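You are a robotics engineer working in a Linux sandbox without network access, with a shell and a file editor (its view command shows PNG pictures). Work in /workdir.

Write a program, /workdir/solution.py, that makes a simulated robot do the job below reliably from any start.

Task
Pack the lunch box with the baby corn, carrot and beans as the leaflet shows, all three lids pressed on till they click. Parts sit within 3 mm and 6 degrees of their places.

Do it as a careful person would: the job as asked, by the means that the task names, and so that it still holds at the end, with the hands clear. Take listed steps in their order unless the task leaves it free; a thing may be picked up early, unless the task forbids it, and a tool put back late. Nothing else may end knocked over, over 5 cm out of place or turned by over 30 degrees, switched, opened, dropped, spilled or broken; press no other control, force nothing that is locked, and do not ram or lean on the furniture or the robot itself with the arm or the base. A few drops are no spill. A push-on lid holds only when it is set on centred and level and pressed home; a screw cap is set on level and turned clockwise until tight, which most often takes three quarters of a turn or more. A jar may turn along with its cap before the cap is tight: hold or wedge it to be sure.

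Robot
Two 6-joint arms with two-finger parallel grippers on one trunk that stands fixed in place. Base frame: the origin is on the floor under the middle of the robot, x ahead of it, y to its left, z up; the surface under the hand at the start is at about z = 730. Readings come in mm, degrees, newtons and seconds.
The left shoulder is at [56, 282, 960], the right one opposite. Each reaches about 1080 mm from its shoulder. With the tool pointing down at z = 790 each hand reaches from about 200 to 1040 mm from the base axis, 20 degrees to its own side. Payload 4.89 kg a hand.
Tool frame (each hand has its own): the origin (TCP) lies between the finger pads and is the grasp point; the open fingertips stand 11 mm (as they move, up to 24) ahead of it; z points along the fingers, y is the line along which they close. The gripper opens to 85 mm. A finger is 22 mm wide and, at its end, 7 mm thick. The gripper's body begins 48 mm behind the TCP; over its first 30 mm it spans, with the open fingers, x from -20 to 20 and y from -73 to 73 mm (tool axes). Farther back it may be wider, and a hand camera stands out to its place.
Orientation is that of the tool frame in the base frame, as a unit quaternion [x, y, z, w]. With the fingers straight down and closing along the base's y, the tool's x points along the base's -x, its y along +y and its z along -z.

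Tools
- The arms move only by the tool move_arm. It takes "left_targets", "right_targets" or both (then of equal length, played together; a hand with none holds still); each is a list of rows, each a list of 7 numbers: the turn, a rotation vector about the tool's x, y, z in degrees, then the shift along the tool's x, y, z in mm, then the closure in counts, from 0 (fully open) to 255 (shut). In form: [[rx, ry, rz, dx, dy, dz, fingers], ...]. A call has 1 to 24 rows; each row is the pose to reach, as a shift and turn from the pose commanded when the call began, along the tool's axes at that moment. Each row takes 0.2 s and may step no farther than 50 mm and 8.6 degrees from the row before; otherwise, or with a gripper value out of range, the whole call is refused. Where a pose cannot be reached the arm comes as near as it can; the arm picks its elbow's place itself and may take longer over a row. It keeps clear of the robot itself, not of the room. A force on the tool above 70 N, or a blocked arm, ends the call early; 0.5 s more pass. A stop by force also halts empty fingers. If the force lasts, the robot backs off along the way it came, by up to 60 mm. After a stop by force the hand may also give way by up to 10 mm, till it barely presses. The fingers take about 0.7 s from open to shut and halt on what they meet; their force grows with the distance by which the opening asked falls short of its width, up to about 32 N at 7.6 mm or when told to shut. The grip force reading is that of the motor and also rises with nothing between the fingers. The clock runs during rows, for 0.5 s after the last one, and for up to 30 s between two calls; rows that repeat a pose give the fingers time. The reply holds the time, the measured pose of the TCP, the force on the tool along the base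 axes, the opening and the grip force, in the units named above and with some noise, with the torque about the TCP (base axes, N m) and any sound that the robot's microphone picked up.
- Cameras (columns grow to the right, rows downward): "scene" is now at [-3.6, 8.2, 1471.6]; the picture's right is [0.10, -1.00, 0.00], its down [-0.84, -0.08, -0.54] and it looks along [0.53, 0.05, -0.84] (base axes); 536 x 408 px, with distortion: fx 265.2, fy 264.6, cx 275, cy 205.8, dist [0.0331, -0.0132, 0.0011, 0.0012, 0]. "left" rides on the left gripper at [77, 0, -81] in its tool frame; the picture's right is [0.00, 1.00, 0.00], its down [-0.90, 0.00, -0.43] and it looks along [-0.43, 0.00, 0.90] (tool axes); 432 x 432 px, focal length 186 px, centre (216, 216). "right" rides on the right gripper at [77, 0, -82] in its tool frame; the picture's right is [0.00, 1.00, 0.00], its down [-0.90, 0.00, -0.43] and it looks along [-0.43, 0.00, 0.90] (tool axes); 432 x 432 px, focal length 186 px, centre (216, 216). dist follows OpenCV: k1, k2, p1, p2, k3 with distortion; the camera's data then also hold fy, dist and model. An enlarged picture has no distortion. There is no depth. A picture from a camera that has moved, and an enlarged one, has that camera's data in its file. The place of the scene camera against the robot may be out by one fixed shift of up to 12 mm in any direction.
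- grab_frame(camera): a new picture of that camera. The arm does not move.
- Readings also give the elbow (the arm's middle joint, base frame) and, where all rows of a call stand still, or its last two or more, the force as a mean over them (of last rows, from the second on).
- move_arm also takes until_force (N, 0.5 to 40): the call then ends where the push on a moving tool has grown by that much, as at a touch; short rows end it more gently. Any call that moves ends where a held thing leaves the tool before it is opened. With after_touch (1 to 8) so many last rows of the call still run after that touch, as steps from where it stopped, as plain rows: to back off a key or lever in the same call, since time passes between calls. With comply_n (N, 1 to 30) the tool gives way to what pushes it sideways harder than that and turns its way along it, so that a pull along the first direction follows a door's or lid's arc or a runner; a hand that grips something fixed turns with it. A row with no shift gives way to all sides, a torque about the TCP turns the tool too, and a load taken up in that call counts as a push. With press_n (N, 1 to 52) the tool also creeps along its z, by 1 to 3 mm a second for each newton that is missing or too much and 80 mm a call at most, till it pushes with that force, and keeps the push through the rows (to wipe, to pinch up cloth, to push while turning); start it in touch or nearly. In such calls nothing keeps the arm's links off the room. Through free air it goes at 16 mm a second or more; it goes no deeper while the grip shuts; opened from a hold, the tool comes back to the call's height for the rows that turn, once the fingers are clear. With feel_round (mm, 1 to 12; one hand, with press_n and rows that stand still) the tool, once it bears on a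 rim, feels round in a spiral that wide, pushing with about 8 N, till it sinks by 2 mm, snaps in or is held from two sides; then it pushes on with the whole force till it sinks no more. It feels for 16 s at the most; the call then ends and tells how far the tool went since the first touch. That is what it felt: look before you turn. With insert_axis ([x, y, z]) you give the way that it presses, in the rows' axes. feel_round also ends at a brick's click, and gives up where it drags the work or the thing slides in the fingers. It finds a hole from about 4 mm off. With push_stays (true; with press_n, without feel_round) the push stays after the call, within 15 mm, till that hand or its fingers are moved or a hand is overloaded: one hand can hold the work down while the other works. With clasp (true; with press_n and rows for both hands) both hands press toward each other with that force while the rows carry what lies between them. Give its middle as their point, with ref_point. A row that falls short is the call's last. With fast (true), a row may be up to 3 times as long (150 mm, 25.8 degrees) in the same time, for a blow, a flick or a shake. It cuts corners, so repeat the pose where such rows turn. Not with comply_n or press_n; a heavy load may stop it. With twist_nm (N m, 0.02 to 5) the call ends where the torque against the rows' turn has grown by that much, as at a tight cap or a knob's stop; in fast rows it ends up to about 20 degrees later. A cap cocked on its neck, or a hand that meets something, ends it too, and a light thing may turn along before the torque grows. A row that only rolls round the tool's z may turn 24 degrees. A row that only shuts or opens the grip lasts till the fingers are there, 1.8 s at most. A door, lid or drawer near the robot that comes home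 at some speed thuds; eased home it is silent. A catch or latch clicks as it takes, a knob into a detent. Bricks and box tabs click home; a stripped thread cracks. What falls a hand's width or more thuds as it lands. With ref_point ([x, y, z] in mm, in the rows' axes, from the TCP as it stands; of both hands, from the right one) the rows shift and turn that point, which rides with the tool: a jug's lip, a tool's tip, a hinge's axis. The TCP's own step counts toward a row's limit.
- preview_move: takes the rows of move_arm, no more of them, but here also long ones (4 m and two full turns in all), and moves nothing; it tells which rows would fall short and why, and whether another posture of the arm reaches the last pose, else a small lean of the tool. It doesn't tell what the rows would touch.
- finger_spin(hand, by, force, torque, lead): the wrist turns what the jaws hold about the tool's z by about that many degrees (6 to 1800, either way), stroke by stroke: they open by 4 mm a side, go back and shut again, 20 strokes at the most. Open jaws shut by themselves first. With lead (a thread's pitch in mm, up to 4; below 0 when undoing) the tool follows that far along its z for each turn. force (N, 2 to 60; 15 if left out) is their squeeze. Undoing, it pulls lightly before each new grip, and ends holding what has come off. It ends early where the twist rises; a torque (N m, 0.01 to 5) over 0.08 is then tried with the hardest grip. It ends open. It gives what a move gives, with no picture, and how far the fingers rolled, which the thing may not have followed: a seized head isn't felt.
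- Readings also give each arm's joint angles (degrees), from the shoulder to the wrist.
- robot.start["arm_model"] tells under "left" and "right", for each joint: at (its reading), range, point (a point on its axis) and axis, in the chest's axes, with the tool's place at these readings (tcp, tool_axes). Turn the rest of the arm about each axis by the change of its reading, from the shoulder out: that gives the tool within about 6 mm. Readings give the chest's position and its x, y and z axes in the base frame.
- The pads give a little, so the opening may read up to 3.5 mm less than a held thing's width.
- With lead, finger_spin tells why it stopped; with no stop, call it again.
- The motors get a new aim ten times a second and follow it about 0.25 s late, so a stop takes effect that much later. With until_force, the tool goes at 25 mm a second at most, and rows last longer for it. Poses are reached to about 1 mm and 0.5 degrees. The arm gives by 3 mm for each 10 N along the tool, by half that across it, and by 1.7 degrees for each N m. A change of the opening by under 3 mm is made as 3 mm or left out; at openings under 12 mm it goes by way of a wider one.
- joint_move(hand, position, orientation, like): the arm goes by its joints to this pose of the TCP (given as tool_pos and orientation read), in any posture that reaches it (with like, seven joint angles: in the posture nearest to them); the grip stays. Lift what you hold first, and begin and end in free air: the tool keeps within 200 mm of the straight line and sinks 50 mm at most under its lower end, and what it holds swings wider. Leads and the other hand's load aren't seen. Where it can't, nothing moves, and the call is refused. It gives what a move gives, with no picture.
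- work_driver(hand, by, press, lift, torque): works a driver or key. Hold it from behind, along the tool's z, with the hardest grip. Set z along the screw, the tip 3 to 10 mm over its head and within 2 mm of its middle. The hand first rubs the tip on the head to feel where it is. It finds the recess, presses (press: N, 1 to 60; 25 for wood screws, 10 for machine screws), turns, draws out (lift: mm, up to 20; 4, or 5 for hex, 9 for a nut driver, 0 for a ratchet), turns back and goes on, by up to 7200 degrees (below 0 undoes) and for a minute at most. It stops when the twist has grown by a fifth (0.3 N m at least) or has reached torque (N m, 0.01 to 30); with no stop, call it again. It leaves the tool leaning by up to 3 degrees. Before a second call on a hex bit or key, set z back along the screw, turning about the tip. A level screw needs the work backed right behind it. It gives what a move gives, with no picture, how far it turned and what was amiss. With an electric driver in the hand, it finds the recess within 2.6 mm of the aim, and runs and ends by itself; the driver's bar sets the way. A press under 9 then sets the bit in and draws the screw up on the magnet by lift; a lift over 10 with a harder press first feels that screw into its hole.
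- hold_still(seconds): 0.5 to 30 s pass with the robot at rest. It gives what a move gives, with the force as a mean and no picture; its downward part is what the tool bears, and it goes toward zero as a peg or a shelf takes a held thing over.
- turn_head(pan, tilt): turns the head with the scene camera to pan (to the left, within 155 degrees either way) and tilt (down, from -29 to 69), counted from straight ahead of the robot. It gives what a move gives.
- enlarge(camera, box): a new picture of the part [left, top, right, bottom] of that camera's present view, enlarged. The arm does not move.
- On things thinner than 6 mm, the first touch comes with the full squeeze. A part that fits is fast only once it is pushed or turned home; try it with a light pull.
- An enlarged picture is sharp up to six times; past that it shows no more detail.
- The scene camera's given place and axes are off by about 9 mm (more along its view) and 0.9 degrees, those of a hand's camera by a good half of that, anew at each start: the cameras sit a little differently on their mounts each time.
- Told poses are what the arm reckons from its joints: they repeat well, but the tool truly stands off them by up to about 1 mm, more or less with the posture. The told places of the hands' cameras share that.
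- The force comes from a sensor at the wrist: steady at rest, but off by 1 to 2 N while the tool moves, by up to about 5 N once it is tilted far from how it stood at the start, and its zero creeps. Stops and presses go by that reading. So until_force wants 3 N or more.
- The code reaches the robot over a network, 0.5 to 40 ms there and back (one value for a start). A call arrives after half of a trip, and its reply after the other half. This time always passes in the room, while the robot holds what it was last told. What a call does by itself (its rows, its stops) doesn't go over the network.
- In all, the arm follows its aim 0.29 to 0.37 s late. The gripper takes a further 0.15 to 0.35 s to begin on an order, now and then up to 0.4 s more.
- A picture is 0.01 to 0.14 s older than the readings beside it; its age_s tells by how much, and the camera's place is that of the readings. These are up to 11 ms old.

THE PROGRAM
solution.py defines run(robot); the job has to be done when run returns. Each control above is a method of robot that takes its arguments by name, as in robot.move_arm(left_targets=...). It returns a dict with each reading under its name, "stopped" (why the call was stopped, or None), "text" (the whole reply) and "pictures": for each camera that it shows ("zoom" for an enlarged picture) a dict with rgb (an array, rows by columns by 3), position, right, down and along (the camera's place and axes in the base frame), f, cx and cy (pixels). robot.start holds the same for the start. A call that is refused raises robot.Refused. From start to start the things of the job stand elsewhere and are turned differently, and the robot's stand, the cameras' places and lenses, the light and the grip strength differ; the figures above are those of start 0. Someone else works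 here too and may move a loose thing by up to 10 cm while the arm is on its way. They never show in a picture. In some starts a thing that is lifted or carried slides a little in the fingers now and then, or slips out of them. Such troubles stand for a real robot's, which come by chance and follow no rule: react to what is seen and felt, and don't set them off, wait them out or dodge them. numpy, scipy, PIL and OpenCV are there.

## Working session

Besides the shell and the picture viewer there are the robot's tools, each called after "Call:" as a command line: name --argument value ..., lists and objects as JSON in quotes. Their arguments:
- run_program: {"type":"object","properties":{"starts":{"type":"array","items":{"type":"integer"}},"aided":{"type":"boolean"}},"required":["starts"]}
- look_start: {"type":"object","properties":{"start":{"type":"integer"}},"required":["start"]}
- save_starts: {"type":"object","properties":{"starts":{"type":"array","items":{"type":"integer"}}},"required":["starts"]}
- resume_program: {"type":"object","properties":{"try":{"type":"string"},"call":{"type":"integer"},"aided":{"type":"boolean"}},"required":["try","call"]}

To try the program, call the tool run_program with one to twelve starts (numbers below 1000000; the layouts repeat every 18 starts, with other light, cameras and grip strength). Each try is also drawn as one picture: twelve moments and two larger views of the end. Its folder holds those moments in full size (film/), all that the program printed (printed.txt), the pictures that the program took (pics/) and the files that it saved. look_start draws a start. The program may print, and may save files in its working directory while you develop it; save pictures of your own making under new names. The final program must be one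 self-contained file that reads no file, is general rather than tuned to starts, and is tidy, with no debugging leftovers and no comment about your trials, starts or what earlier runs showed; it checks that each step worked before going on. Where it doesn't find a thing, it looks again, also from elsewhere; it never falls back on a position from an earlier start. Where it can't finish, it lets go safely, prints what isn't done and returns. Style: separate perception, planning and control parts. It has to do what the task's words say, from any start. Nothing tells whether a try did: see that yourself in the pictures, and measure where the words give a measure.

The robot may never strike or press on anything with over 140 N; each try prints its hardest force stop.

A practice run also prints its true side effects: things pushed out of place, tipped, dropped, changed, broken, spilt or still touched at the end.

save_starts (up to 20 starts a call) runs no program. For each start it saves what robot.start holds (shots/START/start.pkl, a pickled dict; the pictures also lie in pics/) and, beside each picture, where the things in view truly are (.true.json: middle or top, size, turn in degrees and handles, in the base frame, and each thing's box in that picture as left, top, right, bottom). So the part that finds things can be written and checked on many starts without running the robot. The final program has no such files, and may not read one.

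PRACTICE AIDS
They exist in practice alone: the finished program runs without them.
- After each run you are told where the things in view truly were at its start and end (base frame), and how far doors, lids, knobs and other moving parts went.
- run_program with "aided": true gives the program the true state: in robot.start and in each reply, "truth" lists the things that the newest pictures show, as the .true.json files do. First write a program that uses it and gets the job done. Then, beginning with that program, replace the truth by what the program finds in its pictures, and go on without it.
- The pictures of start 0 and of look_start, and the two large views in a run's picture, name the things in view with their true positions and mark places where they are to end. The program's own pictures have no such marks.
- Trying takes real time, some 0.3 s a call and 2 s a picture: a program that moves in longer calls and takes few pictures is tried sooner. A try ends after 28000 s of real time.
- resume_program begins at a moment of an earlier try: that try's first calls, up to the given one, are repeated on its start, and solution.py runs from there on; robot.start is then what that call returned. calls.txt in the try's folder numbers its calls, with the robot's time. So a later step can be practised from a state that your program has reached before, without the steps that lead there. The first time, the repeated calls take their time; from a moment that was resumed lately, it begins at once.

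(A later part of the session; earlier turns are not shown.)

```bash
cd /workdir && cat src/20_planning*
```

```text
# ---------------------------------------------------------------------------------- planning

PUSH_GAP = 10.0         # a finger gets down between two pieces that lie this far apart
MOST_SLANT = 34.0       # a piece that is set down on one end slants by this much at most
BEARING = 2.0           # and that end is aimed so far under the floor, so that it surely rests on it


@dataclass(eq=False)
class Thing:
    kind: Kind
    pose: np.ndarray
    quality: float = 1.0    # how well it fitted when it was sighted
    tries: int = 0


@dataclass(eq=False)
class Grasp:
    hand: np.ndarray
    girth: float
    opening: float
    cost: float


@dataclass(eq=False)
class Stroke:
    """A sideways move of the hand that shifts a piece, from beside it or bearing on its top."""
    start: np.ndarray
    end: np.ndarray
    opening: float
    bears: bool = False

    def room(self, obstacles):
        """How far the fingers keep from these obstacles on their way."""
        fingers = finger_undersides(self.opening, self.opening) + (0, 0, 1.2 * self.bears)
        first, last = apply(self.start, fingers), apply(self.end, fingers)
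        shares = np.linspace(0, 1, 3 + int(apart(self.start, self.end) / 3))[:, None, None]
        room = obstacles.clearance(first)
        return room if room < 0.5 else obstacles.clearance((first + (last - first) * shares).reshape(-1, 3))


class Layout:
    """What is known of the things on the table."""

    def __init__(self):
        self.box = self.board = None
        self.loose, self.holders = [], []
        self.packed = {}        # for each filled place, its part's pose in the box's frame

    @property
    def shell(self):
        return SHUT_BOX if LID_PLACE in self.packed else BOX

    def target(self, place):
        return self.box @ self.packed.get(place.base, frame()) @ place.pose

    def part_at(self, place):
        return Thing(place.kind, self.box @ self.packed[place])

    def pack(self, place, pose):
        self.packed[place] = inverse(self.box) @ pose

    def unpack(self, place):
        self.loose.append(self.part_at(place))
        del self.packed[place]

    def supposing(self, kind, poses):
        """A copy in which the packed parts of this kind are those with these places and poses."""
        other = copy(self)
        other.packed = {place: pose for place, pose in self.packed.items() if place.kind is not kind}
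        for place, pose in poses:
            other.pack(place, pose)
        return other

    def error(self, place):
        """The pose of a packed part in the frame of its place."""
        return inverse(self.target(place)) @ self.part_at(place).pose

    def things(self, but=None):
        return ([thing for thing in self.loose if thing is not but]
                + [self.part_at(place) for place in self.packed if place is not but])

    def lying(self, kind):
        return [thing for thing in self.loose if thing.kind in kind.postures]

    def filled(self, kind):
        return [place for place in LEAFLET if place.kind is kind and place in self.packed]

    def middle(self, kind):
        return np.mean([self.target(place) for place in LEAFLET if place.kind is kind], axis=0)

    def wanted(self, kind):
        return sum(place.kind is kind and place not in self.packed for place in LEAFLET)

    def in_its_row(self, thing):
        x, y, z, yaw, _, _ = coords(inverse(self.middle(thing.kind)) @ thing.pose)
        return (abs(x) < 10 and abs(y) < 1.6 * thing.kind.girth and abs(z) < 3
                and abs(wrapped(yaw, thing.kind.period)) < 20)

    def beyond_board(self, point):
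        """How far a point lies outside the board's outline; negative within it."""
        return float((abs(apply(inverse(self.board), point)) - np.divide(BOARD.size, 2))[:2].max())

    def obstacles(self, but=None):
        things = [Thing(BOARD, self.board), Thing(BOX, self.box), *self.things(but)]
        return Obstacles([(thing.pose, thing.kind.blocks) for thing in things] + self.holders)

    def taken(self, thing):
        """Whether a thing or rack of another kind is known to stand where this one was sighted."""
        groups = [(other.pose, other.kind.blocks) for other in [Thing(BOX, self.box), *self.loose]
                  if other.kind not in thing.kind.postures]
        groups += [(pose, blocks) for pose, blocks in self.holders if blocks is not thing.kind.postures[0].holder]
        return Obstacles(groups).clearance(at_height(thing.pose, BOARD_Z)[None, :3, 3]) < 2


class Obstacles:
    """Blocks that reach down to the table."""

    def __init__(self, groups):
        blocks = [(pose, block) for pose, group in groups for block in group]
        self.into = np.array([inverse(pose @ frame(*block[:3])) for pose, block in blocks])
        self.half = np.array([(block[3] / 2, block[4] / 2, 0) for _, block in blocks])

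    def clearance(self, points):
        local = self.into[:, :3, :3] @ points.T + self.into[:, :3, 3:]
        local[:, :2] = abs(local[:, :2])
        return min((local - self.half[..., None]).max(1).min(), points[:, 2].min() - TABLE_Z)


def surroundings(kind, pose, margin=15.0):
    length, width, height = kind.size
    return apply(pose, slab(length + 2 * margin, width + 2 * margin, -height / 2, height / 2))


def grid(length, width, z):
    """Points that cover a level rectangle."""
    return np.array(list(product(*(np.linspace(-side / 2, side / 2, 2 + int(side / 4)) for side in (length, width)),
                                 [z])))


def rested(kind, pose):
    """A measured pose, made exact if the thing lies flat on the table, the board or its holder."""
    heights = surroundings(kind, pose, 0)[:4, 2]
    for surface in (TABLE_Z, BOARD_Z, BOARD_Z + kind.perch):
        if abs(heights.mean() - surface) < 2.7 and np.ptp(heights) < 6:
            return at_height(levelled(pose), surface + kind.size[2] / 2)
    return pose


def finger_undersides(opening, girth):
    """Points on the faces of the fingers that look down, in the hand's frame."""
    profile = [(0, 0), (3.2, 0), (6.5, 0), (8.5, 6), (10.6, 6), (12, 8), (14, 12)]
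    profile += [(out, 24.5 + 0.75 * out) for out in range(17, 33, 3)]
    return np.array([(x, side * (opening / 2 + out), up - fingertip(girth))
                     for x in np.linspace(-11, 11, 9) for out, up in profile for side in (1, -1)])


def holds_on(thing):
    """The frames at which the fingers could close on a thing, each with its girth and a cost."""
    kind, pose = thing.kind, thing.pose
    if kind.round:
        uphill = np.degrees(np.arctan2(pose[2, 1], pose[2, 0]))
        yaws = (uphill, uphill + 180) if tilt(pose) > 8 else range(0, 360, 20)
        return [(pose @ frame(yaw=yaw), kind.girth, 0.0) for yaw in yaws]
    holds = []
    for way, x in product((1, -1), range(-36, 37, 6)):
        thinner = kind.taper * max(x, 0)
        holds.append((pose @ frame(x, yaw=90 - 90 * way), kind.girth - thinner,
                      abs(way * x - kind.lever) / 8 + thinner))
    if kind.size[0] < FULL_OPENING:
        holds += [(pose @ frame(0, shift, 0, yaw), kind.size[0], 6 + (shift / 6) ** 2)
                  for yaw in (90, -90) for shift in np.arange(-12, 13, 1.5)]
    return holds


def plan_grasps(thing, layout, obstacles):
    """The grasps of a thing that leave the fingers clear of all else, the best first."""
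    grasps = []
    for centre, girth, cost in holds_on(thing):
        x, y, z, yaw, pitch, roll = coords(centre)
        z -= (thing.kind is FLAT_DIVIDER) * girth / 2 * abs(np.sin(np.radians(roll)))
        for lean, lift, margin in product({pitch, 0.0}, (0, 1.8), (6, 3.5, 2)):
            hand = frame(x, y, z, yaw, lean) @ frame(z=thing.kind.bite + lift + fingertip(girth))
            opening = min(girth + 2 * margin, FULL_OPENING)
            room = min(obstacles.clearance(apply(hand, finger_undersides(width, girth)))
                       for width in (opening, girth))
            camera_out = max(layout.beyond_board(apply(hand, CAMERA_SPOT)), 0)
            if room > 0.8:
                grasps.append(Grasp(hand, girth, opening, cost + abs(pitch - lean) / 8 + lift
                                    + 4 / margin - 3 * min(room, 2.4) + camera_out / 100))
    return sorted(grasps, key=lambda grasp: grasp.cost)


def plan_drag(thing, layout):
    """The shortest stroke that slides a thing, by its top, to where the fingers can get at it."""
    kind, obstacles = thing.kind, layout.obstacles(but=thing)
    length, width, height = kind.size
    opening = length / 4
    edges = apply(thing.pose, grid(length - 2, width - 2, 3 - height / 2))
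    room = min(obstacles.clearance(edges), 1) - 0.5
    tops = [levelled(thing.pose) @ frame(0, aside, height / 2 + fingertip(opening), yaw)
            for aside, yaw in product((0, 7, -7), (90, 0))]
    for distance, angle in product((15, 30, 50, 75, 100), range(0, 360, 15)):
        way = (tops[0] @ frame(yaw=angle))[:3, 0] * distance
        moved = Thing(kind, frame(*way) @ thing.pose)
        if (layout.beyond_board(moved.pose[:3, 3]) < max(layout.beyond_board(thing.pose[:3, 3]), -width)
                and all(obstacles.clearance(edges + way * share) > room for share in np.linspace(0, 1, 12))):
            strokes = (Stroke(top, frame(*way) @ top, opening, bears=True) for top in tops)
            stroke = next((stroke for stroke in strokes if stroke.room(obstacles) > 0.8), None)
            if stroke and any(grasp.opening > grasp.girth + 6 for grasp in plan_grasps(moved, layout, obstacles)):
                return stroke
    return None


def hold_of(thing, hand):
    """The pose of a thing in the hand that has closed on it, which centres and squares it."""
    x, _, z, yaw, _, _ = coords(inverse(hand) @ thing.pose)
    up = (inverse(hand) @ thing.pose)[:3, 2]
    square = 0 if thing.kind.round else 90 * round(yaw / 90)
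    return frame(x, 0, z, pitch=np.degrees(np.arctan2(up[0], up[2]))) @ frame(yaw=square)


def well_held(held):
    """Whether a thing sits in the hand so that it can go into its place like this."""
    x, _, z, yaw, _, _ = coords(held.pose)
    depth = z + held.kind.bite + fingertip(held.kind.girth)
    return (held.quality > FAIR_FIT and abs(x + held.kind.lever) < held.kind.size[0] / 6
            and abs(depth) < 7 and tilt(held.pose) < 7 and abs(wrapped(yaw, 180)) < 45)


def drooped(held, sag):
    """The pose of a held piece whose free end hangs lower by this much."""
    pivot = frame(z=held.pose[2, 3])
    return pivot @ frame(pitch=-np.degrees(sag / held.kind.overhang)) @ inverse(pivot) @ held.pose


def ways_up(kind, target, hand):
    """Poses of a hand from which a piece falls onto its target; food stays on its free end at first."""
    foot = frame(*target[:3, 3], coords(hand)[3]) @ frame(-kind.size[0] / 2, 0, -kind.size[2] / 2)
    pose = hand
    for slant in np.arange(0, MOST_SLANT * kind.food, 0.5):
        turn = frame(*-target[:3, 0] * kind.skid * slant ** 2) @ foot @ frame(pitch=-slant) @ inverse(foot)
        pose = raised(turn @ hand, foot[2, 3] - BEARING - apply(turn @ target, kind.shape)[:, 2].min())
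        yield pose
    for up in np.arange(0, 40, 0.5):
        yield raised(pose, up)


def plan_release(hand, girth, place, layout):
    """Where to let a piece go that the fingers cannot take right down to its place in a row.

    Food can be pushed outward afterwards, so it is let go nearer to the row's middle if the
    fingers get lower there.
    """
    kind, obstacles, target = place.kind, layout.obstacles(), layout.target(place)
    fingers = np.vstack([finger_undersides(width, girth) for width in (girth, girth + LET_GO)])
    flanks = slab(0.8 * kind.size[0], kind.girth, 0, 0)
    to_middle = (inverse(target) @ layout.middle(kind))[1, 3]
    leeway = min(abs(to_middle), 2 * abs(to_middle) - girth - PUSH_GAP if layout.filled(kind) else np.inf)
    options = []
    for shift in np.arange(-2.5, max(leeway, 2.5) + 0.1, 0.5) if kind.food else (0,):
        aside = frame(*target[:3, 1] * np.copysign(1, to_middle) * shift)
        room = obstacles.clearance(apply(aside @ target, flanks))
        clear = (pose for pose in ways_up(kind, aside @ target, aside @ hand)
                 if room > -1.5 and obstacles.clearance(apply(pose, fingers)) >= 1.3)
        options += [(pose[2, 3] + abs(shift) / 2 - 4 * min(room, 1.5), pose) for pose in islice(clear, 1)]
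    if not options:
        raise Setback(f"the place of the {kind.name} is blocked")
    return min(options, key=lambda option: option[0])[1]


def sideways_errors(kind, error):
    """How far the two ends of a piece lie to the side of its place."""
    return apply(error, [(side * kind.size[0] / 3, 0, 0) for side in (1, -1)])[:, 1]


def misfit(error):
    """A part's error as a share of what the task allows."""
    x, y, _, yaw, _, _ = coords(error)
    return max(np.hypot(x, y) / 3, abs(yaw) / 6)


def plan_push(place, layout):
    """The stroke with which one finger's pad slides a piece to its place, if there is room."""
    kind, obstacles = place.kind, layout.obstacles(but=place)
    front, back = sideways_errors(kind, layout.error(place))
    way = -np.copysign(1, front + back)
    along = kind.size[0] / 3 * way * (back - front) / max(abs(front) + abs(back), 0.1)
    heading = frame(along, yaw=90 - 90 * way)
    first, last = layout.part_at(place).pose @ heading, layout.target(place) @ heading
    best, best_score = None, -np.inf
    for tip, gap, roll, opening in product(np.linspace(-1.5, kind.size[2] / 2 - 1.6, 5), (2, 1.2, 0.6),
                                           (0, 7, 14, 21), range(25, 86, 5)):
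        if gap - tip / 8 - roll / 30 > best_score:
            pad = frame(0, -kind.width_at(tip) / 2, tip, roll=roll) @ frame(0, opening / 2, fingertip(opening))
            stroke = Stroke(first @ frame(0, -gap) @ pad, last @ pad, opening)
            room = min(stroke.room(obstacles), gap)
            if room > 0.5 and room - tip / 8 - roll / 30 > best_score:
                best, best_score = stroke, room - tip / 8 - roll / 30
    return best


def plan_roll(place, layout):
    """The stroke with which one fingertip, bearing on a piece, rolls it over by one face."""
    kind, obstacles = place.kind, layout.obstacles(but=place)
    top = layout.part_at(place).pose @ frame(z=kind.size[2] / 2, yaw=180 * (layout.error(place)[1, 3] > 0))
    for behind, roll, opening in product((4, 3, 2, 1, 0), (3, 8, 14), range(25, 86, 5)):
        tip = frame(0, -behind, roll=-roll) @ frame(0, -opening / 2, fingertip(opening))
        stroke = Stroke(top @ tip, top @ frame(0, 2 * kind.face) @ tip, opening, bears=True)
        if stroke.room(obstacles) > 0.8:
            return stroke
    return None


def lasting_error(place, layout):
    """How far to the side of its place a piece stays, even if it is pushed."""
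    aside = abs(layout.error(place)[1, 3])
    return min(aside, 1.0) if aside < 1 or plan_push(place, layout) else aside


def allot(kind, poses, layout):
    """The layout with these pieces at the places that suit them; the middle is left for the last."""
    def cost(option):
        last = row_places[-1] in option.packed
        return sum(lasting_error(place, option) + abs(option.error(place)[1, 3]) / 30
                   for place in option.filled(kind)) + 2 * last

    across = layout.middle(kind)[:3, 1]
    row_places = [place for place in LEAFLET if place.kind is kind]
    places = sorted(row_places, key=lambda place: layout.target(place)[:3, 3] @ across)
    poses = sorted(poses, key=lambda pose: pose[:3, 3] @ across)
    return min((layout.supposing(kind, zip(chosen, poses)) for chosen in combinations(places, len(poses))),
               key=cost)


def worth_rolling(place, layout):
    """Whether a piece ends nearer to its place for being rolled over by one face."""
    kind, aside = place.kind, layout.error(place)[1, 3]
    roll = frame(0, -np.copysign(kind.face, aside))
    after = layout.supposing(kind, [(other, layout.part_at(other).pose @ (roll if other is place else frame()))
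                                    for other in layout.filled(kind)])
    return kind.rolls and abs(aside) > 2.2 and lasting_error(place, after) < abs(aside) - 1


def plan_nudge(kind, layout, fussy):
    """The next stroke that tidies a row, if one is called for and can be made."""
    for place in sorted(layout.filled(kind), key=lambda place: -misfit(layout.error(place))):
        _, aside, _, yaw, _, _ = abs(coords(layout.error(place)))
        most_aside, most_yaw = (0.9, 2.6) if fussy else (1.7, 4.2)
        stroke = (aside > most_aside or yaw > most_yaw) and plan_push(place, layout)
        stroke = stroke or (worth_rolling(place, layout) and plan_roll(place, layout))
        if stroke:
            return stroke
    return None


def free_spots(thing, layout):
    """Poses on the board where a thing can be laid down and taken afresh, the nearest first.

    One that was not seen well in the hand may stick out either way, and gets more room if there is any.
    """
    obstacles = layout.obstacles(but=thing)
    length, width, height = thing.kind.size
    yaws = coords(thing.pose)[3] + np.array([0, 45, -45, 90])
    spots = [frame(*apply(layout.board, (u, v, 0))[:2], BOARD_Z + height / 2, yaw)
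             for u, v, yaw in product(range(-120, 121, 20), range(-340, 341, 20), yaws)]
    for room in (2 * length, length) if thing.quality < FAIR_FIT else (length,):
        footprint = grid(room + 44, width + 60, 2 - height / 2)
        for spot in sorted(spots, key=lambda spot: apart(spot, thing.pose)):
            on_board = max(map(layout.beyond_board, apply(spot, slab(room, width, 0, 0)))) < -15
            if on_board and obstacles.clearance(apply(spot, footprint)) > 1:
                yield spot
```

```bash
cd /workdir && cat src/30_control*
```

```text
# ----------------------------------------------------------------------------------- control

CRUISE_Z = 845.0        # at this height a hand and its load pass over everything on the board
WRIST_RANGE = 163.0
PRESS_LIMIT = 52.0
HAND_GAP = 40.0         # two hands on one divider are this far apart along it


class Arm:
    """One arm with its gripper and camera. Keeps track of the pose last commanded."""

    def __init__(self, robot, side):
        self.robot, self.side = robot, side
        self.reply = robot.start
        self.aim = self.pose
        self.counts = self.to_counts(self.width)
        self.held = None        # a Thing, with its pose in the hand's frame
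        self.held_width = 0.0
        self.clicks = 0
        model = robot.start["arm_model"][side]
        self.shoulder = np.array(model["point"][0][:2])
        self.sign = np.sign(self.shoulder[1])
        self.arm_offset = np.subtract(model["point"][1], model["point"][0]) @ model["axis"][1]
        self.picture = robot.start["pictures"][side]
        self.told_mount = inverse(self.pose) @ camera_pose(self.picture)
        self.mount = self.told_mount
        self.gains = rough_balance(self.picture)

    def reading(self, name):
        return self.reply[f"{self.side}_{name}"]

    @property
    def pose(self):
        tool = frame(*self.reading("tool_pos"))
        tool[:3, :3] = Rotation.from_quat(self.reading("orientation")).as_matrix()
        return tool @ UPRIGHT

    @property
    def width(self):
        return self.reading("gripper_width")

    @property
    def push(self):
        return self.reading("ft_force")[2]

    @property
    def load_gone(self):
        return self.held and (self.width < self.held_width - 2 or self.reading("gripper_force") < 1.5)

    @property
    def cruise(self):
        """The height for crossing the board; a load that may have turned unseen is carried higher."""
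        if self.held and (self.held.kind is DIVIDER or self.held.quality < FAIR_FIT):
            return max(CRUISE_Z, RIM_Z + 37 + self.held.kind.overhang)
        return CRUISE_Z

    @staticmethod
    def to_counts(width):
        return int(np.clip(round(255 * (1 - width / FULL_OPENING)), 0, 255))

    def view(self, points=None):
        """A new picture from the hand's camera, enlarged to show these points."""
        window = None if points is None else View(self.picture, self.pose, self.mount).window(points)
        if window is None:
            picture = self.robot.grab_frame(camera=self.side)["pictures"][self.side]
        else:
            picture = self.robot.enlarge(camera=self.side, box=window)["pictures"]["zoom"]
        hand = camera_pose(picture) @ inverse(self.told_mount)
        hand[:3, 3] = self.pose[:3, 3]
        view = View(picture, hand, self.mount, self.gains)
        for shape in finger_shapes(self.width):
            view.hide(apply(hand, shape))
        return view

    def heading(self, pose):
        """The hand's yaw at this place when the wrist is in the middle of its range."""
        dx, dy = pose[:2, 3] - self.shoulder
        return np.degrees(np.arctan2(dy, dx) - np.arcsin(np.clip(self.arm_offset / np.hypot(dx, dy), -1, 1)))

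    def wrist_turn(self, pose):
        return wrapped(coords(pose)[3] - self.heading(pose))

    def strain(self, pose):
        """A cost for how near a pose brings the wrist to the end of its range."""
        share = abs(self.wrist_turn(pose)) / WRIST_RANGE
        return 0.5 * share ** 2 if share < 1 else np.inf

    def handiest(self, pose):
        """This pose or its half turn, whichever the wrist comes to more easily."""
        return min(pose, pose @ HALF_TURN, key=lambda hand: self.strain(hand)
                   + abs(self.wrist_turn(hand) - self.wrist_turn(self.aim)) / 180)

    def targets(self, poses):
        rows, last = [], np.zeros(3)
        for pose in poses:
            step = UPRIGHT @ inverse(self.aim) @ pose @ UPRIGHT
            turn = Rotation.from_matrix(step[:3, :3]).as_rotvec(degrees=True)
            if np.linalg.norm(turn - last) > 180:
                turn *= 1 - 360 / np.linalg.norm(turn)
            rows.append([*turn.tolist(), *step[:3, 3].tolist(), self.counts])
            last = turn
        return {f"{self.side}_targets": rows}

    def path(self, poses, step=48.0, turn=8.4):
        """Row poses through these poses, slower at each corner and within the wrist's range."""
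        corners = [coords(pose) for pose in (self.aim, *poses)]
        for corner, pose in zip(corners, (self.aim, *poses)):
            corner[3] = self.heading(pose) + self.wrist_turn(pose)
        rows = []
        for a, b in zip(corners, corners[1:]):
            length = max(np.linalg.norm((b - a)[:3]) / step, np.abs(b - a)[3:].sum() / turn)
            weights = [1.0] if length < 0.4 else [0.35] + [1.0] * int(np.ceil(length - 0.7)) + [0.35]
            if length > 1e-3:
                rows += [frame(*(a + (b - a) * share)) for share in np.cumsum(weights) / sum(weights)]
        return rows or [poses[-1]]

    def can_reach(self, *poses):
        preview = self.robot.preview_move(**self.targets(self.path(poses, step=400, turn=60)))
        return "every row is in reach" in preview["text"]

    def play(self, poses, **options):
        """Goes through the poses, a row each. Tells whether a touch that was asked for came."""
        for first in range(0, len(poses), 24):
            batch = poses[first:first + 24]
            self.reply = self.robot.move_arm(**self.targets(batch), **options)
            start, self.aim = self.aim, batch[-1]
            self.clicks += bool(re.search("heard:.*(snap|click)", self.reply["text"]))
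            stop = self.reply["stopped"]
            if stop and "row's line" in stop:
                way = (self.aim - start)[:3, 3]
                short = (self.aim - self.pose)[:3, 3] @ way / max(way @ way, 1e-9)
                self.aim = frame(*-short * way) @ self.aim
                return True
            if stop or "out of reach" in self.reply["text"]:
                self.aim = self.pose
                if stop and "as was asked" in stop:
                    return True
                raise Setback(stop or f"the {self.side} hand cannot reach there")
        return False

    def move(self, *poses, width=None, step=48.0):
        """Moves through free air, and draws the tracked aim toward where the hand has come."""
        if width is not None:
            self.counts = self.to_counts(width)
        self.play(self.path(poses, step) + [poses[-1]])
        self.aim = self.aim @ frame(*coords(inverse(self.aim) @ self.pose) / 2)

    def aloft(self, pose):
        return at_height(pose, max(pose[2, 3], self.cruise))

    def travel(self, goal, width=None):
        """Goes up, across and down; the fingers change their opening only once they are up."""
        start = self.aloft(self.aim)
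        if width is not None and self.aim[2, 3] < self.cruise - 3:
            self.move(start)
        self.move(start, self.aloft(goal), goal, width=width)

    def park(self, far=False):
        """Takes the hand aside; far aside if the other one has to reach across."""
        x, y, z = (640, 600, 1150) if far else (480, 440, 1030)
        self.travel(frame(x, y * self.sign, z))

    def grip(self, width):
        self.counts = self.to_counts(width)
        self.play([self.aim])

    def take(self, thing):
        self.held, self.held_width = thing, self.width

    def let_go(self, by=LET_GO):
        self.held = None
        self.grip(self.width + by)

    def probe(self, depth, step=1.5, force=3.5):
        """Goes straight down till it touches; tells how much of the depth was left."""
        floor = self.aim[2, 3] - depth
        depths = np.linspace(0, depth, int(max(np.ceil(depth / step), 1)) + 1)[1:]
        self.play([raised(self.aim, -down) for down in depths], until_force=force)
        return self.pose[2, 3] - floor

    def settle(self, goal):
        """Comes back to a pose from a little aside till the hand stops very near to it."""
        close_enough, aside = np.array([0.2, 0.2, 9, 0.13, 0.3, 0.3]), np.array([9, 9, 0, 4, 2, 2])
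        for patience in np.linspace(1, 1.8, 12):
            miss = coords(inverse(goal) @ self.pose)
            off = abs(miss) > close_enough * patience
            if not off.any():
                return
            aim = self.aim @ frame(*(-0.7 * miss * off))
            self.play([raised(aim @ frame(*(aside * off * patience)), 8), aim, aim])

    def rub(self, radius):
        """Circles, wider and wider, while it bears lightly on what it touches."""
        centre = raised(self.aim, -1.0)
        radii, angles = np.linspace(0.5, radius, 21), np.arange(21) * np.radians(50)
        self.play([centre, *(centre @ frame(r * np.cos(a), r * np.sin(a)) for r, a in zip(radii, angles)), centre])

    def sweep(self, stroke):
        """Makes a stroke, unless the fingers do not get down to where it begins."""
        turn = inverse(stroke.start) @ self.handiest(stroke.start)
        self.travel(raised(stroke.start @ turn, 45), width=stroke.opening)
        turn = frame(0, (self.width - stroke.opening) / (-2 if stroke.bears else 2)) @ turn
        start, end = stroke.start @ turn, stroke.end @ turn
        self.settle(raised(start, 45))
        if self.probe(41, step=3) > 2:
            return
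        self.probe(4 + 3 * stroke.bears, step=1, force=3)
        short = self.pose[2, 3] - start[2, 3]
        self.play([raised(self.aim, -0.9 if stroke.bears else 0.9 * (short > 0.8))])
        goal = at_height(end @ inverse(self.pose) @ self.aim, self.aim[2, 3])
        self.play(self.path([goal], step=1.5, turn=2), until_force=8)
        for _ in range(2):
            if apart(self.pose, end) > 0.45:
                self.play([frame(*np.clip((end - self.pose)[:2, 3], -1, 1)) @ self.aim])
        if not stroke.bears:
            self.play([frame(*-0.8 * stroke.end[:2, 1]) @ self.aim])

    def press(self):
        """Pushes down harder and harder till there is a click, and eases off again."""
        start, clicks, rest = self.aim, self.clicks, self.push
        for depth in np.arange(2.5, 30, 2.5):
            self.play([raised(start, -depth)])
            if self.clicks > clicks or self.push - rest > PRESS_LIMIT:
                break
        with suppress(Setback):     # the robot may take the lid that stays behind for a lost load
            self.move(raised(start, 5), step=8)


class Arms:
    """The two arms, of which one works while the other stands aside."""

    def __init__(self, robot):
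        self.left, self.right = Arm(robot, "left"), Arm(robot, "right")
        self.active = self.left

    @property
    def idle(self):
        return self.right if self.active is self.left else self.left

    def use(self, arm, far=False):
        if arm is not self.active:
            self.active.park(far)
            self.active = arm
        return arm

    def hand_over(self, meeting):
        """Stands up a divider that is held by its edges: the other hand takes it by its faces."""
        giver, taker = self.active, self.idle
        given = giver.held.pose[:3, 3]
        taken = np.array([given[0] + HAND_GAP, 0, -DIVIDER.bite - fingertip(DIVIDER.girth)])
        give, take = (meeting @ frame(roll=-45 * arm.sign) @ frame(*-hold)
                      for arm, hold in ((giver, given), (taker, taken)))
        giver.travel(raised(levelled(give), 20))
        giver.move(give)
        try:
            taker.travel(take @ frame(z=60), width=24)
            taker.move(take, step=12)
            taker.grip(0)
            if abs(taker.width - DIVIDER.girth) > 2:
                taker.grip(24)
                taker.move(take @ frame(z=60))
                raise Setback("the other hand missed the divider")
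            taker.take(Thing(DIVIDER, frame(*taken)))
            self.active = taker
            giver.let_go(8)
            giver.move(give @ frame(z=60))
        finally:
            self.idle.park()
```

```bash
cd /workdir && head -c 29000 src/40_task*
```

```text
# -------------------------------------------------------------------------------------- task

LOOKOUTS = [(30, 250, 1070), (200, 140, 1040), (-20, 330, 1040), (0, 60, 1040), (200, 330, 1040)]
HAND_OVER_Z = 850.0
MOST_SETBACKS = 14
MOST_SLIDE = 6.0        # a part may have slid down in the fingers by this much unseen


class Scout:
    """Takes the cameras to where they see things, and keeps the layout up to date."""

    def __init__(self, robot, arms):
        self.robot, self.arms = robot, arms
        self.layout = Layout()
        self.searches = 0

    def sight_box(self):
        """The box's rough pose as the head sees it, turning if it has to."""
        for pan in (None, 0, 25, -25):
            if pan is not None:
                self.arms.active.park()
                self.robot.turn_head(pan=pan, tilt=52)
            picture = self.robot.grab_frame(camera="scene")["pictures"]["scene"]
            view = View(picture, camera_pose(picture), frame(), rough_balance(picture))
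            for box in detect_broad([view], BOX, frame(600, 0, BOX.resting_z), 450):
                return at_height(box, BOX.resting_z)
        raise Setback("the lunch box is not to be seen")

    def calibrate_camera(self, arm):
        """Finds the colour cast and the true mount of a hand's camera by looking at the box."""
        stations = [(-35, 85, 990, 0), (-35, -85, 990, 0), (0, -77, 880, 90),
                    (-40, 0, 870, 0), (0, 77, 880, -90), (35, 0, 990, -170)]
        for _ in range(3):
            box, views = self.layout.box, []
            for x, y, z, yaw in stations:
                camera = frame(box[0, 3] + x, box[1, 3] + y * arm.sign, z, yaw * arm.sign)
                arm.travel(camera @ frame(-CAMERA_SPOT[0]), width=FULL_OPENING)
                if not views:
                    wide = arm.view()
                    box = at_height(next(iter(detect_broad([wide], BOX, box, 150)), box), BOX.resting_z)
                    arm.gains = arm.gains * white_balance([wide], box)
                views.append(arm.view(surroundings(BOX, box)))
            mount, box, quality = calibrate(views, arm.told_mount, box)
            if quality > GOOD_FIT:
                arm.mount, self.layout.box = mount, face_box(views, box)
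                return
            self.arms.active.park()
            self.layout.box = self.sight_box()
        raise Setback(f"the {arm.side} camera could not be calibrated")

    def overlook(self, arm):
        """Two views, from high above, of this arm's half of the table; each search stands elsewhere."""
        x, y, z = LOOKOUTS[self.searches % len(LOOKOUTS)]
        station = frame(self.layout.box[0, 3] + x, self.layout.box[1, 3] + y * arm.sign, z)
        self.arms.use(arm).travel(station, width=FULL_OPENING)
        views = [arm.view(apply(at_height(station, BOARD_Z) @ frame(0, side * 110), slab(440, 340, 0, 0)))
                 for side in (1, -1)]
        for view in views:
            view.hide(surroundings(BOX, self.layout.box, 0))
        return views

    def sightings(self, arm, views, kind):
        """Things like this kind in these views, each with how well an enlarged picture fits it."""
        found, spread = [], (20, 20, 0, *kind.spread[1:])
        for view in views:
            around = frame(self.layout.box[0, 3] + 40, view.camera[1, 3], kind.resting_z)
            for rough in detect(view, kind, around, 330, 6):
                if all(apart(rough, thing.pose) > 15 for thing in found):
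                    pose, quality = recognise(kind, rough, [view], spread)
                    if quality > GOOD_FIT:
                        closer = arm.view(surroundings(kind, pose))
                        found.append(Thing(kind, *identify(kind, levelled(pose), [closer], spread)))
        return found

    def note(self, kind, sightings):
        """Keeps the best of these and the earlier sightings as the loose things of this kind."""
        layout = self.layout
        things = layout.lying(kind) + [Thing(thing.kind, thing.pose, thing.quality - 0.3 * layout.taken(thing))
                                       for thing in sightings if layout.beyond_board(thing.pose[:3, 3]) < 150]
        layout.loose = [thing for thing in layout.loose if thing not in things]
        for thing in sorted(things, key=lambda thing: -thing.quality):
            others = layout.lying(kind)
            if (thing.quality > FAIR_FIT and len(others) < layout.wanted(kind)
                    and all(apart(thing.pose, other.pose) > 15 for other in others)):
                layout.loose.append(thing)

    def survey(self):
        """Calibrates both cameras, and finds the board and all that is laid out."""
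        layout, views = self.layout, []
        layout.box = self.sight_box()
        sightings = {place.kind: [] for place in LEAFLET}
        for arm in (self.arms.right, self.arms.left):
            self.calibrate_camera(self.arms.use(arm))
            views += self.overlook(arm)
            for kind, found in sightings.items():
                found += self.sightings(arm, views[-2:], kind)
        boards = detect_broad(views, BOARD, at_height(layout.box, (TABLE_Z + BOARD_Z) / 2), 200)
        if not boards:
            raise Setback("the board is not to be seen")
        layout.board = boards[0]
        for kind, found in sightings.items():
            self.note(kind, found)
            if len(layout.lying(kind)) < layout.wanted(kind):
                self.search(kind)
            layout.holders += [(at_height(levelled(thing.pose), kind.resting_z), kind.holder)
                               for thing in layout.lying(kind) if kind.holder]

    def search(self, kind):
        self.searches += 1
        for arm in (self.arms.active, self.arms.idle):
            views = self.overlook(arm)
            self.note(kind, [thing for posture in kind.postures for thing in self.sightings(arm, views, posture)])

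    def choose(self, kind):
        """The loose thing of this kind to take next; looks from elsewhere till one is plain to see."""
        for _ in LOOKOUTS:
            if not any(thing.quality > SURE_FIT for thing in self.layout.lying(kind)):
                self.search(kind)
        if not self.layout.lying(kind):
            raise Setback(f"no {kind.name} is to be seen")
        thing = min(self.layout.lying(kind), key=lambda thing: (thing.tries, -thing.quality))
        thing.tries += 1
        return thing

    def arm_for(self, thing):
        """The arm on that side, or near the middle the one at work; else the one that can reach."""
        side = thing.pose[1, 3] - self.layout.box[1, 3] / 2 + 60 * self.arms.active.sign
        arm = self.arms.use(self.arms.left if side > 0 else self.arms.right)
        hand = self.above(arm, thing)
        if arm.can_reach(hand, at_height(hand, thing.pose[2, 3] + 15)):
            return arm
        return self.arms.use(self.arms.idle, far=True)

    def above(self, arm, thing):
        """The pose from which a hand looks down on a thing that it is about to take."""
        centre = at_height(levelled(thing.pose), max(CRUISE_Z, thing.pose[2, 3] + 85))
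        hands = [centre @ frame(yaw=yaw) for yaw in range(0, 360, 20 if thing.kind.round else 180)]
        return min(hands, key=lambda hand: arm.strain(hand)
                   + max(self.layout.beyond_board(apply(hand, CAMERA_SPOT)), 0) / 100)

    def sight(self, arm, thing):
        """Looks for a loose thing at and round its place; gives the view that shows it, if any."""
        def unclaimed(pose):
            return all(apart(pose, other.pose) > np.clip(apart(pose, thing.pose), 4, 15)
                       for other in self.layout.things(but=thing) if other.kind in thing.kind.postures)

        def matches(kind):
            last = raised(levelled(thing.pose), (kind.size[2] - thing.kind.size[2]) / 2)
            roughs = sorted(detect(wide, kind, last, 130, 4), key=lambda rough: apart(rough, last))
            for rough in filter(unclaimed, roughs + [last]):
                view = arm.view(surroundings(kind, rough))
                pose, quality = identify(kind, rough, [view])
                if quality > (GOOD_FIT if kind is thing.kind else SURE_FIT) and unclaimed(pose):
                    yield quality - apart(pose, last) / 300, kind, pose, view

        wide = arm.view()
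        found = [match for kind in thing.kind.postures for match in islice(matches(kind), 1)]
        if not found:
            return None
        _, thing.kind, thing.pose, view = max(found, key=lambda match: match[0])
        return view

    def inspect(self, thing):
        """Measures a loose thing from two places; gives the arm that is over it then."""
        layout, arm, earlier = self.layout, self.arm_for(thing), None
        for x, y, z in [(30, 70, 45), (0, 0, 0), (40, -50, 45), (80, 20, 10), (0, 50, 20)]:
            kind, hand = thing.kind, self.above(arm, thing)
            hand = hand @ frame(x, np.copysign(1, (inverse(hand) @ layout.board)[1, 3]) * y, z)
            if not arm.can_reach(hand):
                continue
            arm.travel(hand, width=FULL_OPENING)
            if earlier:
                views = [earlier, arm.view(surroundings(kind, thing.pose))]
                pose, quality = max(fit(kind, thing.pose, views), recognise(kind, levelled(thing.pose), views),
                                    key=lambda f: f[1])
                if quality > GOOD_FIT:
                    thing.pose, thing.quality = rested(kind, pose), quality
                    return arm
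            earlier = self.sight(arm, thing) or earlier
        layout.loose.remove(thing)
        raise Setback(f"the {thing.kind.name} is not where it was")

    def check_hold(self, arm):
        """Measures how the held thing sits, by the simplest slide that fits."""
        held, kind = arm.held, arm.held.kind
        view = arm.view(surroundings(kind, arm.pose @ held.pose))
        fits = [fit(kind, view.carrier @ held.pose, [view], (along, 0.5, down, 0.5 * (not kind.round), pitch, 0))
                for along, down, pitch in [(0.4, 0, 0), (3, 0, 0) if kind.food else (0, 5, 0), (8, 5, 12)]]
        poses, qualities = zip(*fits)
        credit = (1, 0.95, 0.42) if kind.food else (1, 0.83, 0.72)
        held.pose = inverse(view.carrier) @ poses[np.multiply(qualities, credit).argmax()]
        held.quality = max(qualities)

    def measure(self, kind, pose):
        """Where a level thing stands that is expected at this pose, or None if it is not there."""
        arm = self.arms.active
        view = arm.view(surroundings(kind, pose))
        if arm.held:
            view.hide(surroundings(arm.held.kind, view.carrier @ arm.held.pose, 2))
        spread = (10, 10, 0, 0 if kind.round else 5, 0, 0)
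        pose, quality = max(fit(kind, pose, [view], spread), fit(kind, pose, [view], spread, (1.5, 1.2, 1.2)),
                            key=lambda f: f[1])
        return pose if quality > FAIR_FIT else None

    def find_box(self):
        """Looks for the box from high up, with a hand that is free."""
        layout, worker = self.layout, self.arms.active
        arm = self.arms.use(self.arms.idle if worker.held else worker)
        try:
            for side in (0, 1, -1):
                arm.travel(frame(layout.box[0, 3] + 50, layout.box[1, 3] + 70 * side, 1020), width=FULL_OPENING)
                for box in detect_broad([arm.view()], layout.shell, layout.box, 130):
                    box = at_height(box, BOX.resting_z)
                    layout.box = box if box[:3, 0] @ layout.box[:3, 0] > 0 else box @ HALF_TURN
                    return
        finally:
            self.arms.use(worker)

    def check_base(self, place):
        """Measures where the box stands now, or the part in it that takes this one."""
        layout = self.layout
        base = layout.part_at(place.base) if place.base else Thing(layout.shell, layout.box)
        pose = self.measure(base.kind, base.pose)
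        if pose is None:
            self.find_box()
            raise Setback(f"the {base.kind.name} is not where it was")
        if place.base is POT_PLACE:
            layout.pack(place.base, pose)
        else:
            layout.box = pose @ inverse(base.pose) @ layout.box

    def look_down_on(self, kind, target):
        """Takes the camera to one place above a target after another."""
        arm = self.arms.active
        above = arm.handiest(at_height(target, max(CRUISE_Z, target[2, 3] + 0.7 * kind.size[0])))
        for shift in [(50, 0, 0), (70, 20, 10), (40, -20, 10)]:
            arm.travel(above @ frame(*shift), width=FULL_OPENING)
            yield arm

    def check_part(self, place):
        """Makes sure that a part that was guided in sits at its place."""
        layout, kind = self.layout, place.kind
        for _ in self.look_down_on(kind, layout.target(place)):
            if not place.base:
                self.check_base(place)
            pose = self.measure(kind, layout.target(place))
            if pose is not None:
                layout.pack(place, pose)
                if misfit(layout.error(place)) < 1 + place.clicks:
                    return
        layout.unpack(place)
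        raise Setback(f"the {kind.name} is not at its place")

    def check_row(self, kind):
        """Measures how the pieces of a row lie, and makes sure that all are there."""
        layout = self.layout
        places, views = layout.filled(kind), []
        for arm in self.look_down_on(kind, layout.middle(kind)):
            self.check_base(places[0])
            middle = layout.middle(kind)
            views.append(arm.view(surroundings(kind, middle, 2 * kind.girth)))
            poses = find_row(views, kind, middle)[:len(places)]
            if len(poses) == len(places):
                break
        layout.packed = allot(kind, poses, layout).packed
        layout.loose += [Thing(kind, middle) for _ in places[len(poses):]]
        if len(poses) < len(places):
            raise Setback(f"a {kind.name} does not lie in its row")


class Packer:
    """Works through the leaflet."""

    def __init__(self, robot):
        self.arms = Arms(robot)
        self.scout = Scout(robot, self.arms)
        self.layout = self.scout.layout
        self.checked = set()
        self.reviewed = False

    def left_to_do(self):
        self.checked &= set(self.layout.packed)
        return [place for place in LEAFLET if place not in self.checked]

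    def goal(self, arm, place, hold):
        """The best pose of the hand that has a thing, held like this, at its place, and its cost."""
        hands = [self.layout.target(place) @ frame(yaw=yaw) @ inverse(hold)
                 for yaw in np.arange(0, 360, place.kind.period)]
        costs = [arm.strain(hand) + apart(hand @ frame(*CAMERA_SPOT), self.layout.box) / 100 for hand in hands]
        return hands[np.argmin(costs)], min(costs)

    def choose_grasp(self, arm, thing, place):
        def cost(grasp):
            goal, effort = self.goal(arm, place, hold_of(thing, grasp.hand))
            swing = abs(arm.wrist_turn(goal) - arm.wrist_turn(grasp.hand))
            return grasp.cost + arm.strain(grasp.hand) + min(effort, 20) + swing / 400

        for grasp in sorted(plan_grasps(thing, self.layout, self.layout.obstacles(but=thing)), key=cost)[:60]:
            if cost(grasp) < np.inf and arm.can_reach(raised(grasp.hand, 70), grasp.hand):
                return grasp
        stroke = plan_drag(thing, self.layout)
        if stroke:
            arm.sweep(stroke)
            thing.pose = stroke.end @ inverse(stroke.start) @ thing.pose
        raise Setback(f"the fingers could not get at the {thing.kind.name}")

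    def fetch(self, place):
        """Takes hold of a part for this place, unless it lies in its row already."""
        thing = self.scout.choose(place.kind)
        arm = self.scout.inspect(thing)
        if not place.entry and self.layout.in_its_row(thing):
            self.layout.loose.remove(thing)
            self.layout.pack(place, thing.pose)
            return
        grasp = self.choose_grasp(arm, thing, place)
        arm.travel(raised(grasp.hand, 28), width=grasp.opening)
        if arm.probe(28, step=4, force=5) > 2:
            raise Setback(f"the fingers met something on the way to the {thing.kind.name}")
        arm.grip(grasp.girth - (4.5 if thing.kind.food else 12))
        if abs(arm.width - grasp.girth) > (3.7 if thing.kind.food else 1.5 + 0.15 * min(grasp.girth, 20)):
            arm.grip(grasp.opening)
            raise Setback(f"the fingers missed the {thing.kind.name}")
        self.layout.loose.remove(thing)
        arm.take(Thing(thing.kind, hold_of(thing, arm.pose)))

    def lay_aside(self, arm):
        """Lays the held thing on a free part of the board."""
        held = arm.held
        for spot in islice(free_spots(Thing(held.kind, arm.aim @ held.pose, held.quality), self.layout), 20):
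            hand = levelled(spot @ inverse(levelled(held.pose)))
            lowest = surroundings(held.kind, hand @ held.pose, 0)[:, 2].min()
            hand = raised(hand, BOARD_Z - min(lowest, hand[2, 3] - fingertip(arm.width) - 2))
            if arm.strain(hand) < np.inf and arm.can_reach(arm.aloft(hand), hand):
                arm.travel(arm.aloft(hand))
                arm.probe(arm.aim[2, 3] - hand[2, 3] + 0.5, step=2.5)
                self.layout.loose.append(Thing(held.kind, spot))
                arm.let_go(10)
                return
        raise Setback(f"there is no room to lay the {held.kind.name} down")

    def seat(self, arm, place, goal):
        """Guides the held part down into its place, rubbing it about if it stops short."""
        hover = raised(goal, place.entry + MOST_SLIDE + 1)
        arm.move(at_height(goal, arm.aim[2, 3]))
        if arm.probe(arm.aim[2, 3] - hover[2, 3], step=4, force=5) > 2:
            arm.held.quality = 0.0
            raise Setback(f"the {place.kind.name} hangs askew in the fingers")
        arm.settle(hover)
        for radius in (0, 0, 1.0, 1.6, 2.2):
            if radius:
                arm.rub(radius)
            arm.probe(arm.aim[2, 3] - goal[2, 3] + 1)
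            if arm.pose[2, 3] - goal[2, 3] < 2.6 + MOST_SLIDE * (radius > 0):
                return
        raise Setback(f"the {place.kind.name} does not go in")

    def lower(self, arm, place, goal):
        """Takes the held piece as far down toward its place in a row as the fingers can go."""
        girth = arm.width
        release = plan_release(goal, girth, place, self.layout)
        hover = raised(release, 48 if place.kind.food else 12)
        arm.move(at_height(release, max(arm.aim[2, 3], hover[2, 3])), hover)
        arm.settle(hover)
        short = arm.probe(arm.aim[2, 3] - release[2, 3], step=3)
        if short > BEARING + 1:
            if place.kind.food:
                arm.held.pose = drooped(arm.held, (short - 1.3) / release[2, 2])
            raise Setback(f"the {place.kind.name} touched down too early")
        if arm.width < girth - 0.45:
            raise Setback(f"the {place.kind.name} has slid in the fingers")

    def put(self, arm, place):
        if well_held(arm.held) and arm.held.kind is FLAT_DIVIDER:
            self.arms.hand_over(frame(self.layout.box[0, 3] + 60, 0, HAND_OVER_Z))
            arm = self.arms.active
        arm.held.tries += 1
        if arm.held.tries > 2:
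            arm.held.quality = 0.0
        if well_held(arm.held):
            back, aside, up = place.vantage
            hand = levelled(self.goal(arm, place, arm.held.pose)[0])
            arm.travel(arm.aloft(frame(*self.layout.target(place)[:3, 1] * aside) @ hand @ frame(back, 0, up)))
            self.scout.check_hold(arm)
        if not well_held(arm.held):
            self.lay_aside(arm)
            raise Setback(f"the {place.kind.name} has to be taken afresh")
        self.scout.check_base(place)
        goal = self.goal(arm, place, arm.held.pose)[0]
        if place.entry:
            self.seat(arm, place, goal)
        else:
            self.lower(arm, place, goal)
        self.layout.pack(place, self.layout.target(place))
        arm.let_go()

    def tidy(self, kind):
        """Nudges the pieces of a row till they lie at their places."""
        for nudges in range(12):
            self.scout.check_row(kind)
            stroke = plan_nudge(kind, self.layout, fussy=nudges < 4 and kind.food and self.layout.wanted(kind))
            if not stroke:
                return
            self.arms.active.sweep(stroke)
        self.scout.check_row(kind)

    def press_home(self, place):
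        """Presses a lid, in its middle and then toward its ends, till it clicks."""
        arm, kind = self.arms.active, place.kind
        _, _, height, length, width = kind.blocks[0]
        opening = 0.42 * width
        for along in (0, 0) if kind.round else (0, 0.3, -0.3):
            if arm.clicks:
                return
            top = self.layout.part_at(place).pose @ frame(along * length, 0, height)
            arm.travel(arm.handiest(raised(top, fingertip(opening) + 18)), width=opening)
            if arm.probe(20, step=2) > 6.5:
                break
            arm.press()
        if not arm.clicks:
            self.layout.unpack(place)
            raise Setback(f"the {kind.name} did not click")

    def check(self, place):
        if place.entry:
            self.scout.check_part(place)
        else:
            self.tidy(place.kind)

    def review(self):
        """Goes over all that is in the box once more before it is shut."""
        for place in list(self.layout.packed):
            if place is not POT_PLACE and (place.entry or place is self.layout.filled(place.kind)[0]):
                self.check(place)
        self.reviewed = True

    def fill(self, place):
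        if place not in self.layout.packed and not self.arms.active.held:
            if place is LID_PLACE and not self.reviewed:
                self.review()
            self.fetch(place)
        if self.arms.active.held:
            self.arms.active.clicks = 0
            self.put(self.arms.active, place)
        self.check(place)
        if place.clicks:
            self.press_home(place)
        self.checked.add(place)

    def recover(self):
        """Lifts the hand clear after a setback, and notes it if the load is gone."""
        arm = self.arms.active
        arm.play([arm.aim] * 3)
        if arm.load_gone:
            kind, pose = arm.held.kind, levelled(arm.pose @ arm.held.pose)
            self.layout.loose.append(Thing(kind, at_height(pose, BOARD_Z + kind.size[2] / 2)))
            arm.held = None
        arm.move(arm.aloft(arm.aim))

    def pack(self):
        self.scout.survey()
        setbacks, upset = Counter(), False
        while self.left_to_do():
            place = self.left_to_do()[0]
            try:
                if upset:
                    self.recover()
                upset = False
                self.fill(place)
            except Setback as setback:
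                setbacks[place] += 1
                upset = True
                if setbacks[place] > MOST_SETBACKS:
                    raise
                print(f"Trying again: {setback}")

    def empty_hand(self):
        if self.arms.active.held:
            self.lay_aside(self.arms.active)

    def withdraw(self):
        """Lays down what is still held and takes the hand out of the way."""
        for step in (self.recover, self.empty_hand, self.arms.active.park):
            try:
                step()
            except (Setback, self.scout.robot.Refused) as trouble:
                print(f"While withdrawing: {trouble}")

    def report(self):
        undone = [place.kind.name for place in self.left_to_do()]
        undone += [f"{place.kind.name} (lies off its place)" for place in self.checked
                   if not place.clicks and misfit(self.layout.error(place)) > 1]
        print("Not done: " + ", ".join(undone) if undone else "The lunch box is packed and all three lids clicked.")


def run(robot):
    packer = Packer(robot)
    try:
        packer.pack()
    except (Setback, robot.Refused) as trouble:
        print(f"Giving up: {trouble}")
    packer.withdraw()
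    packer.report()
```

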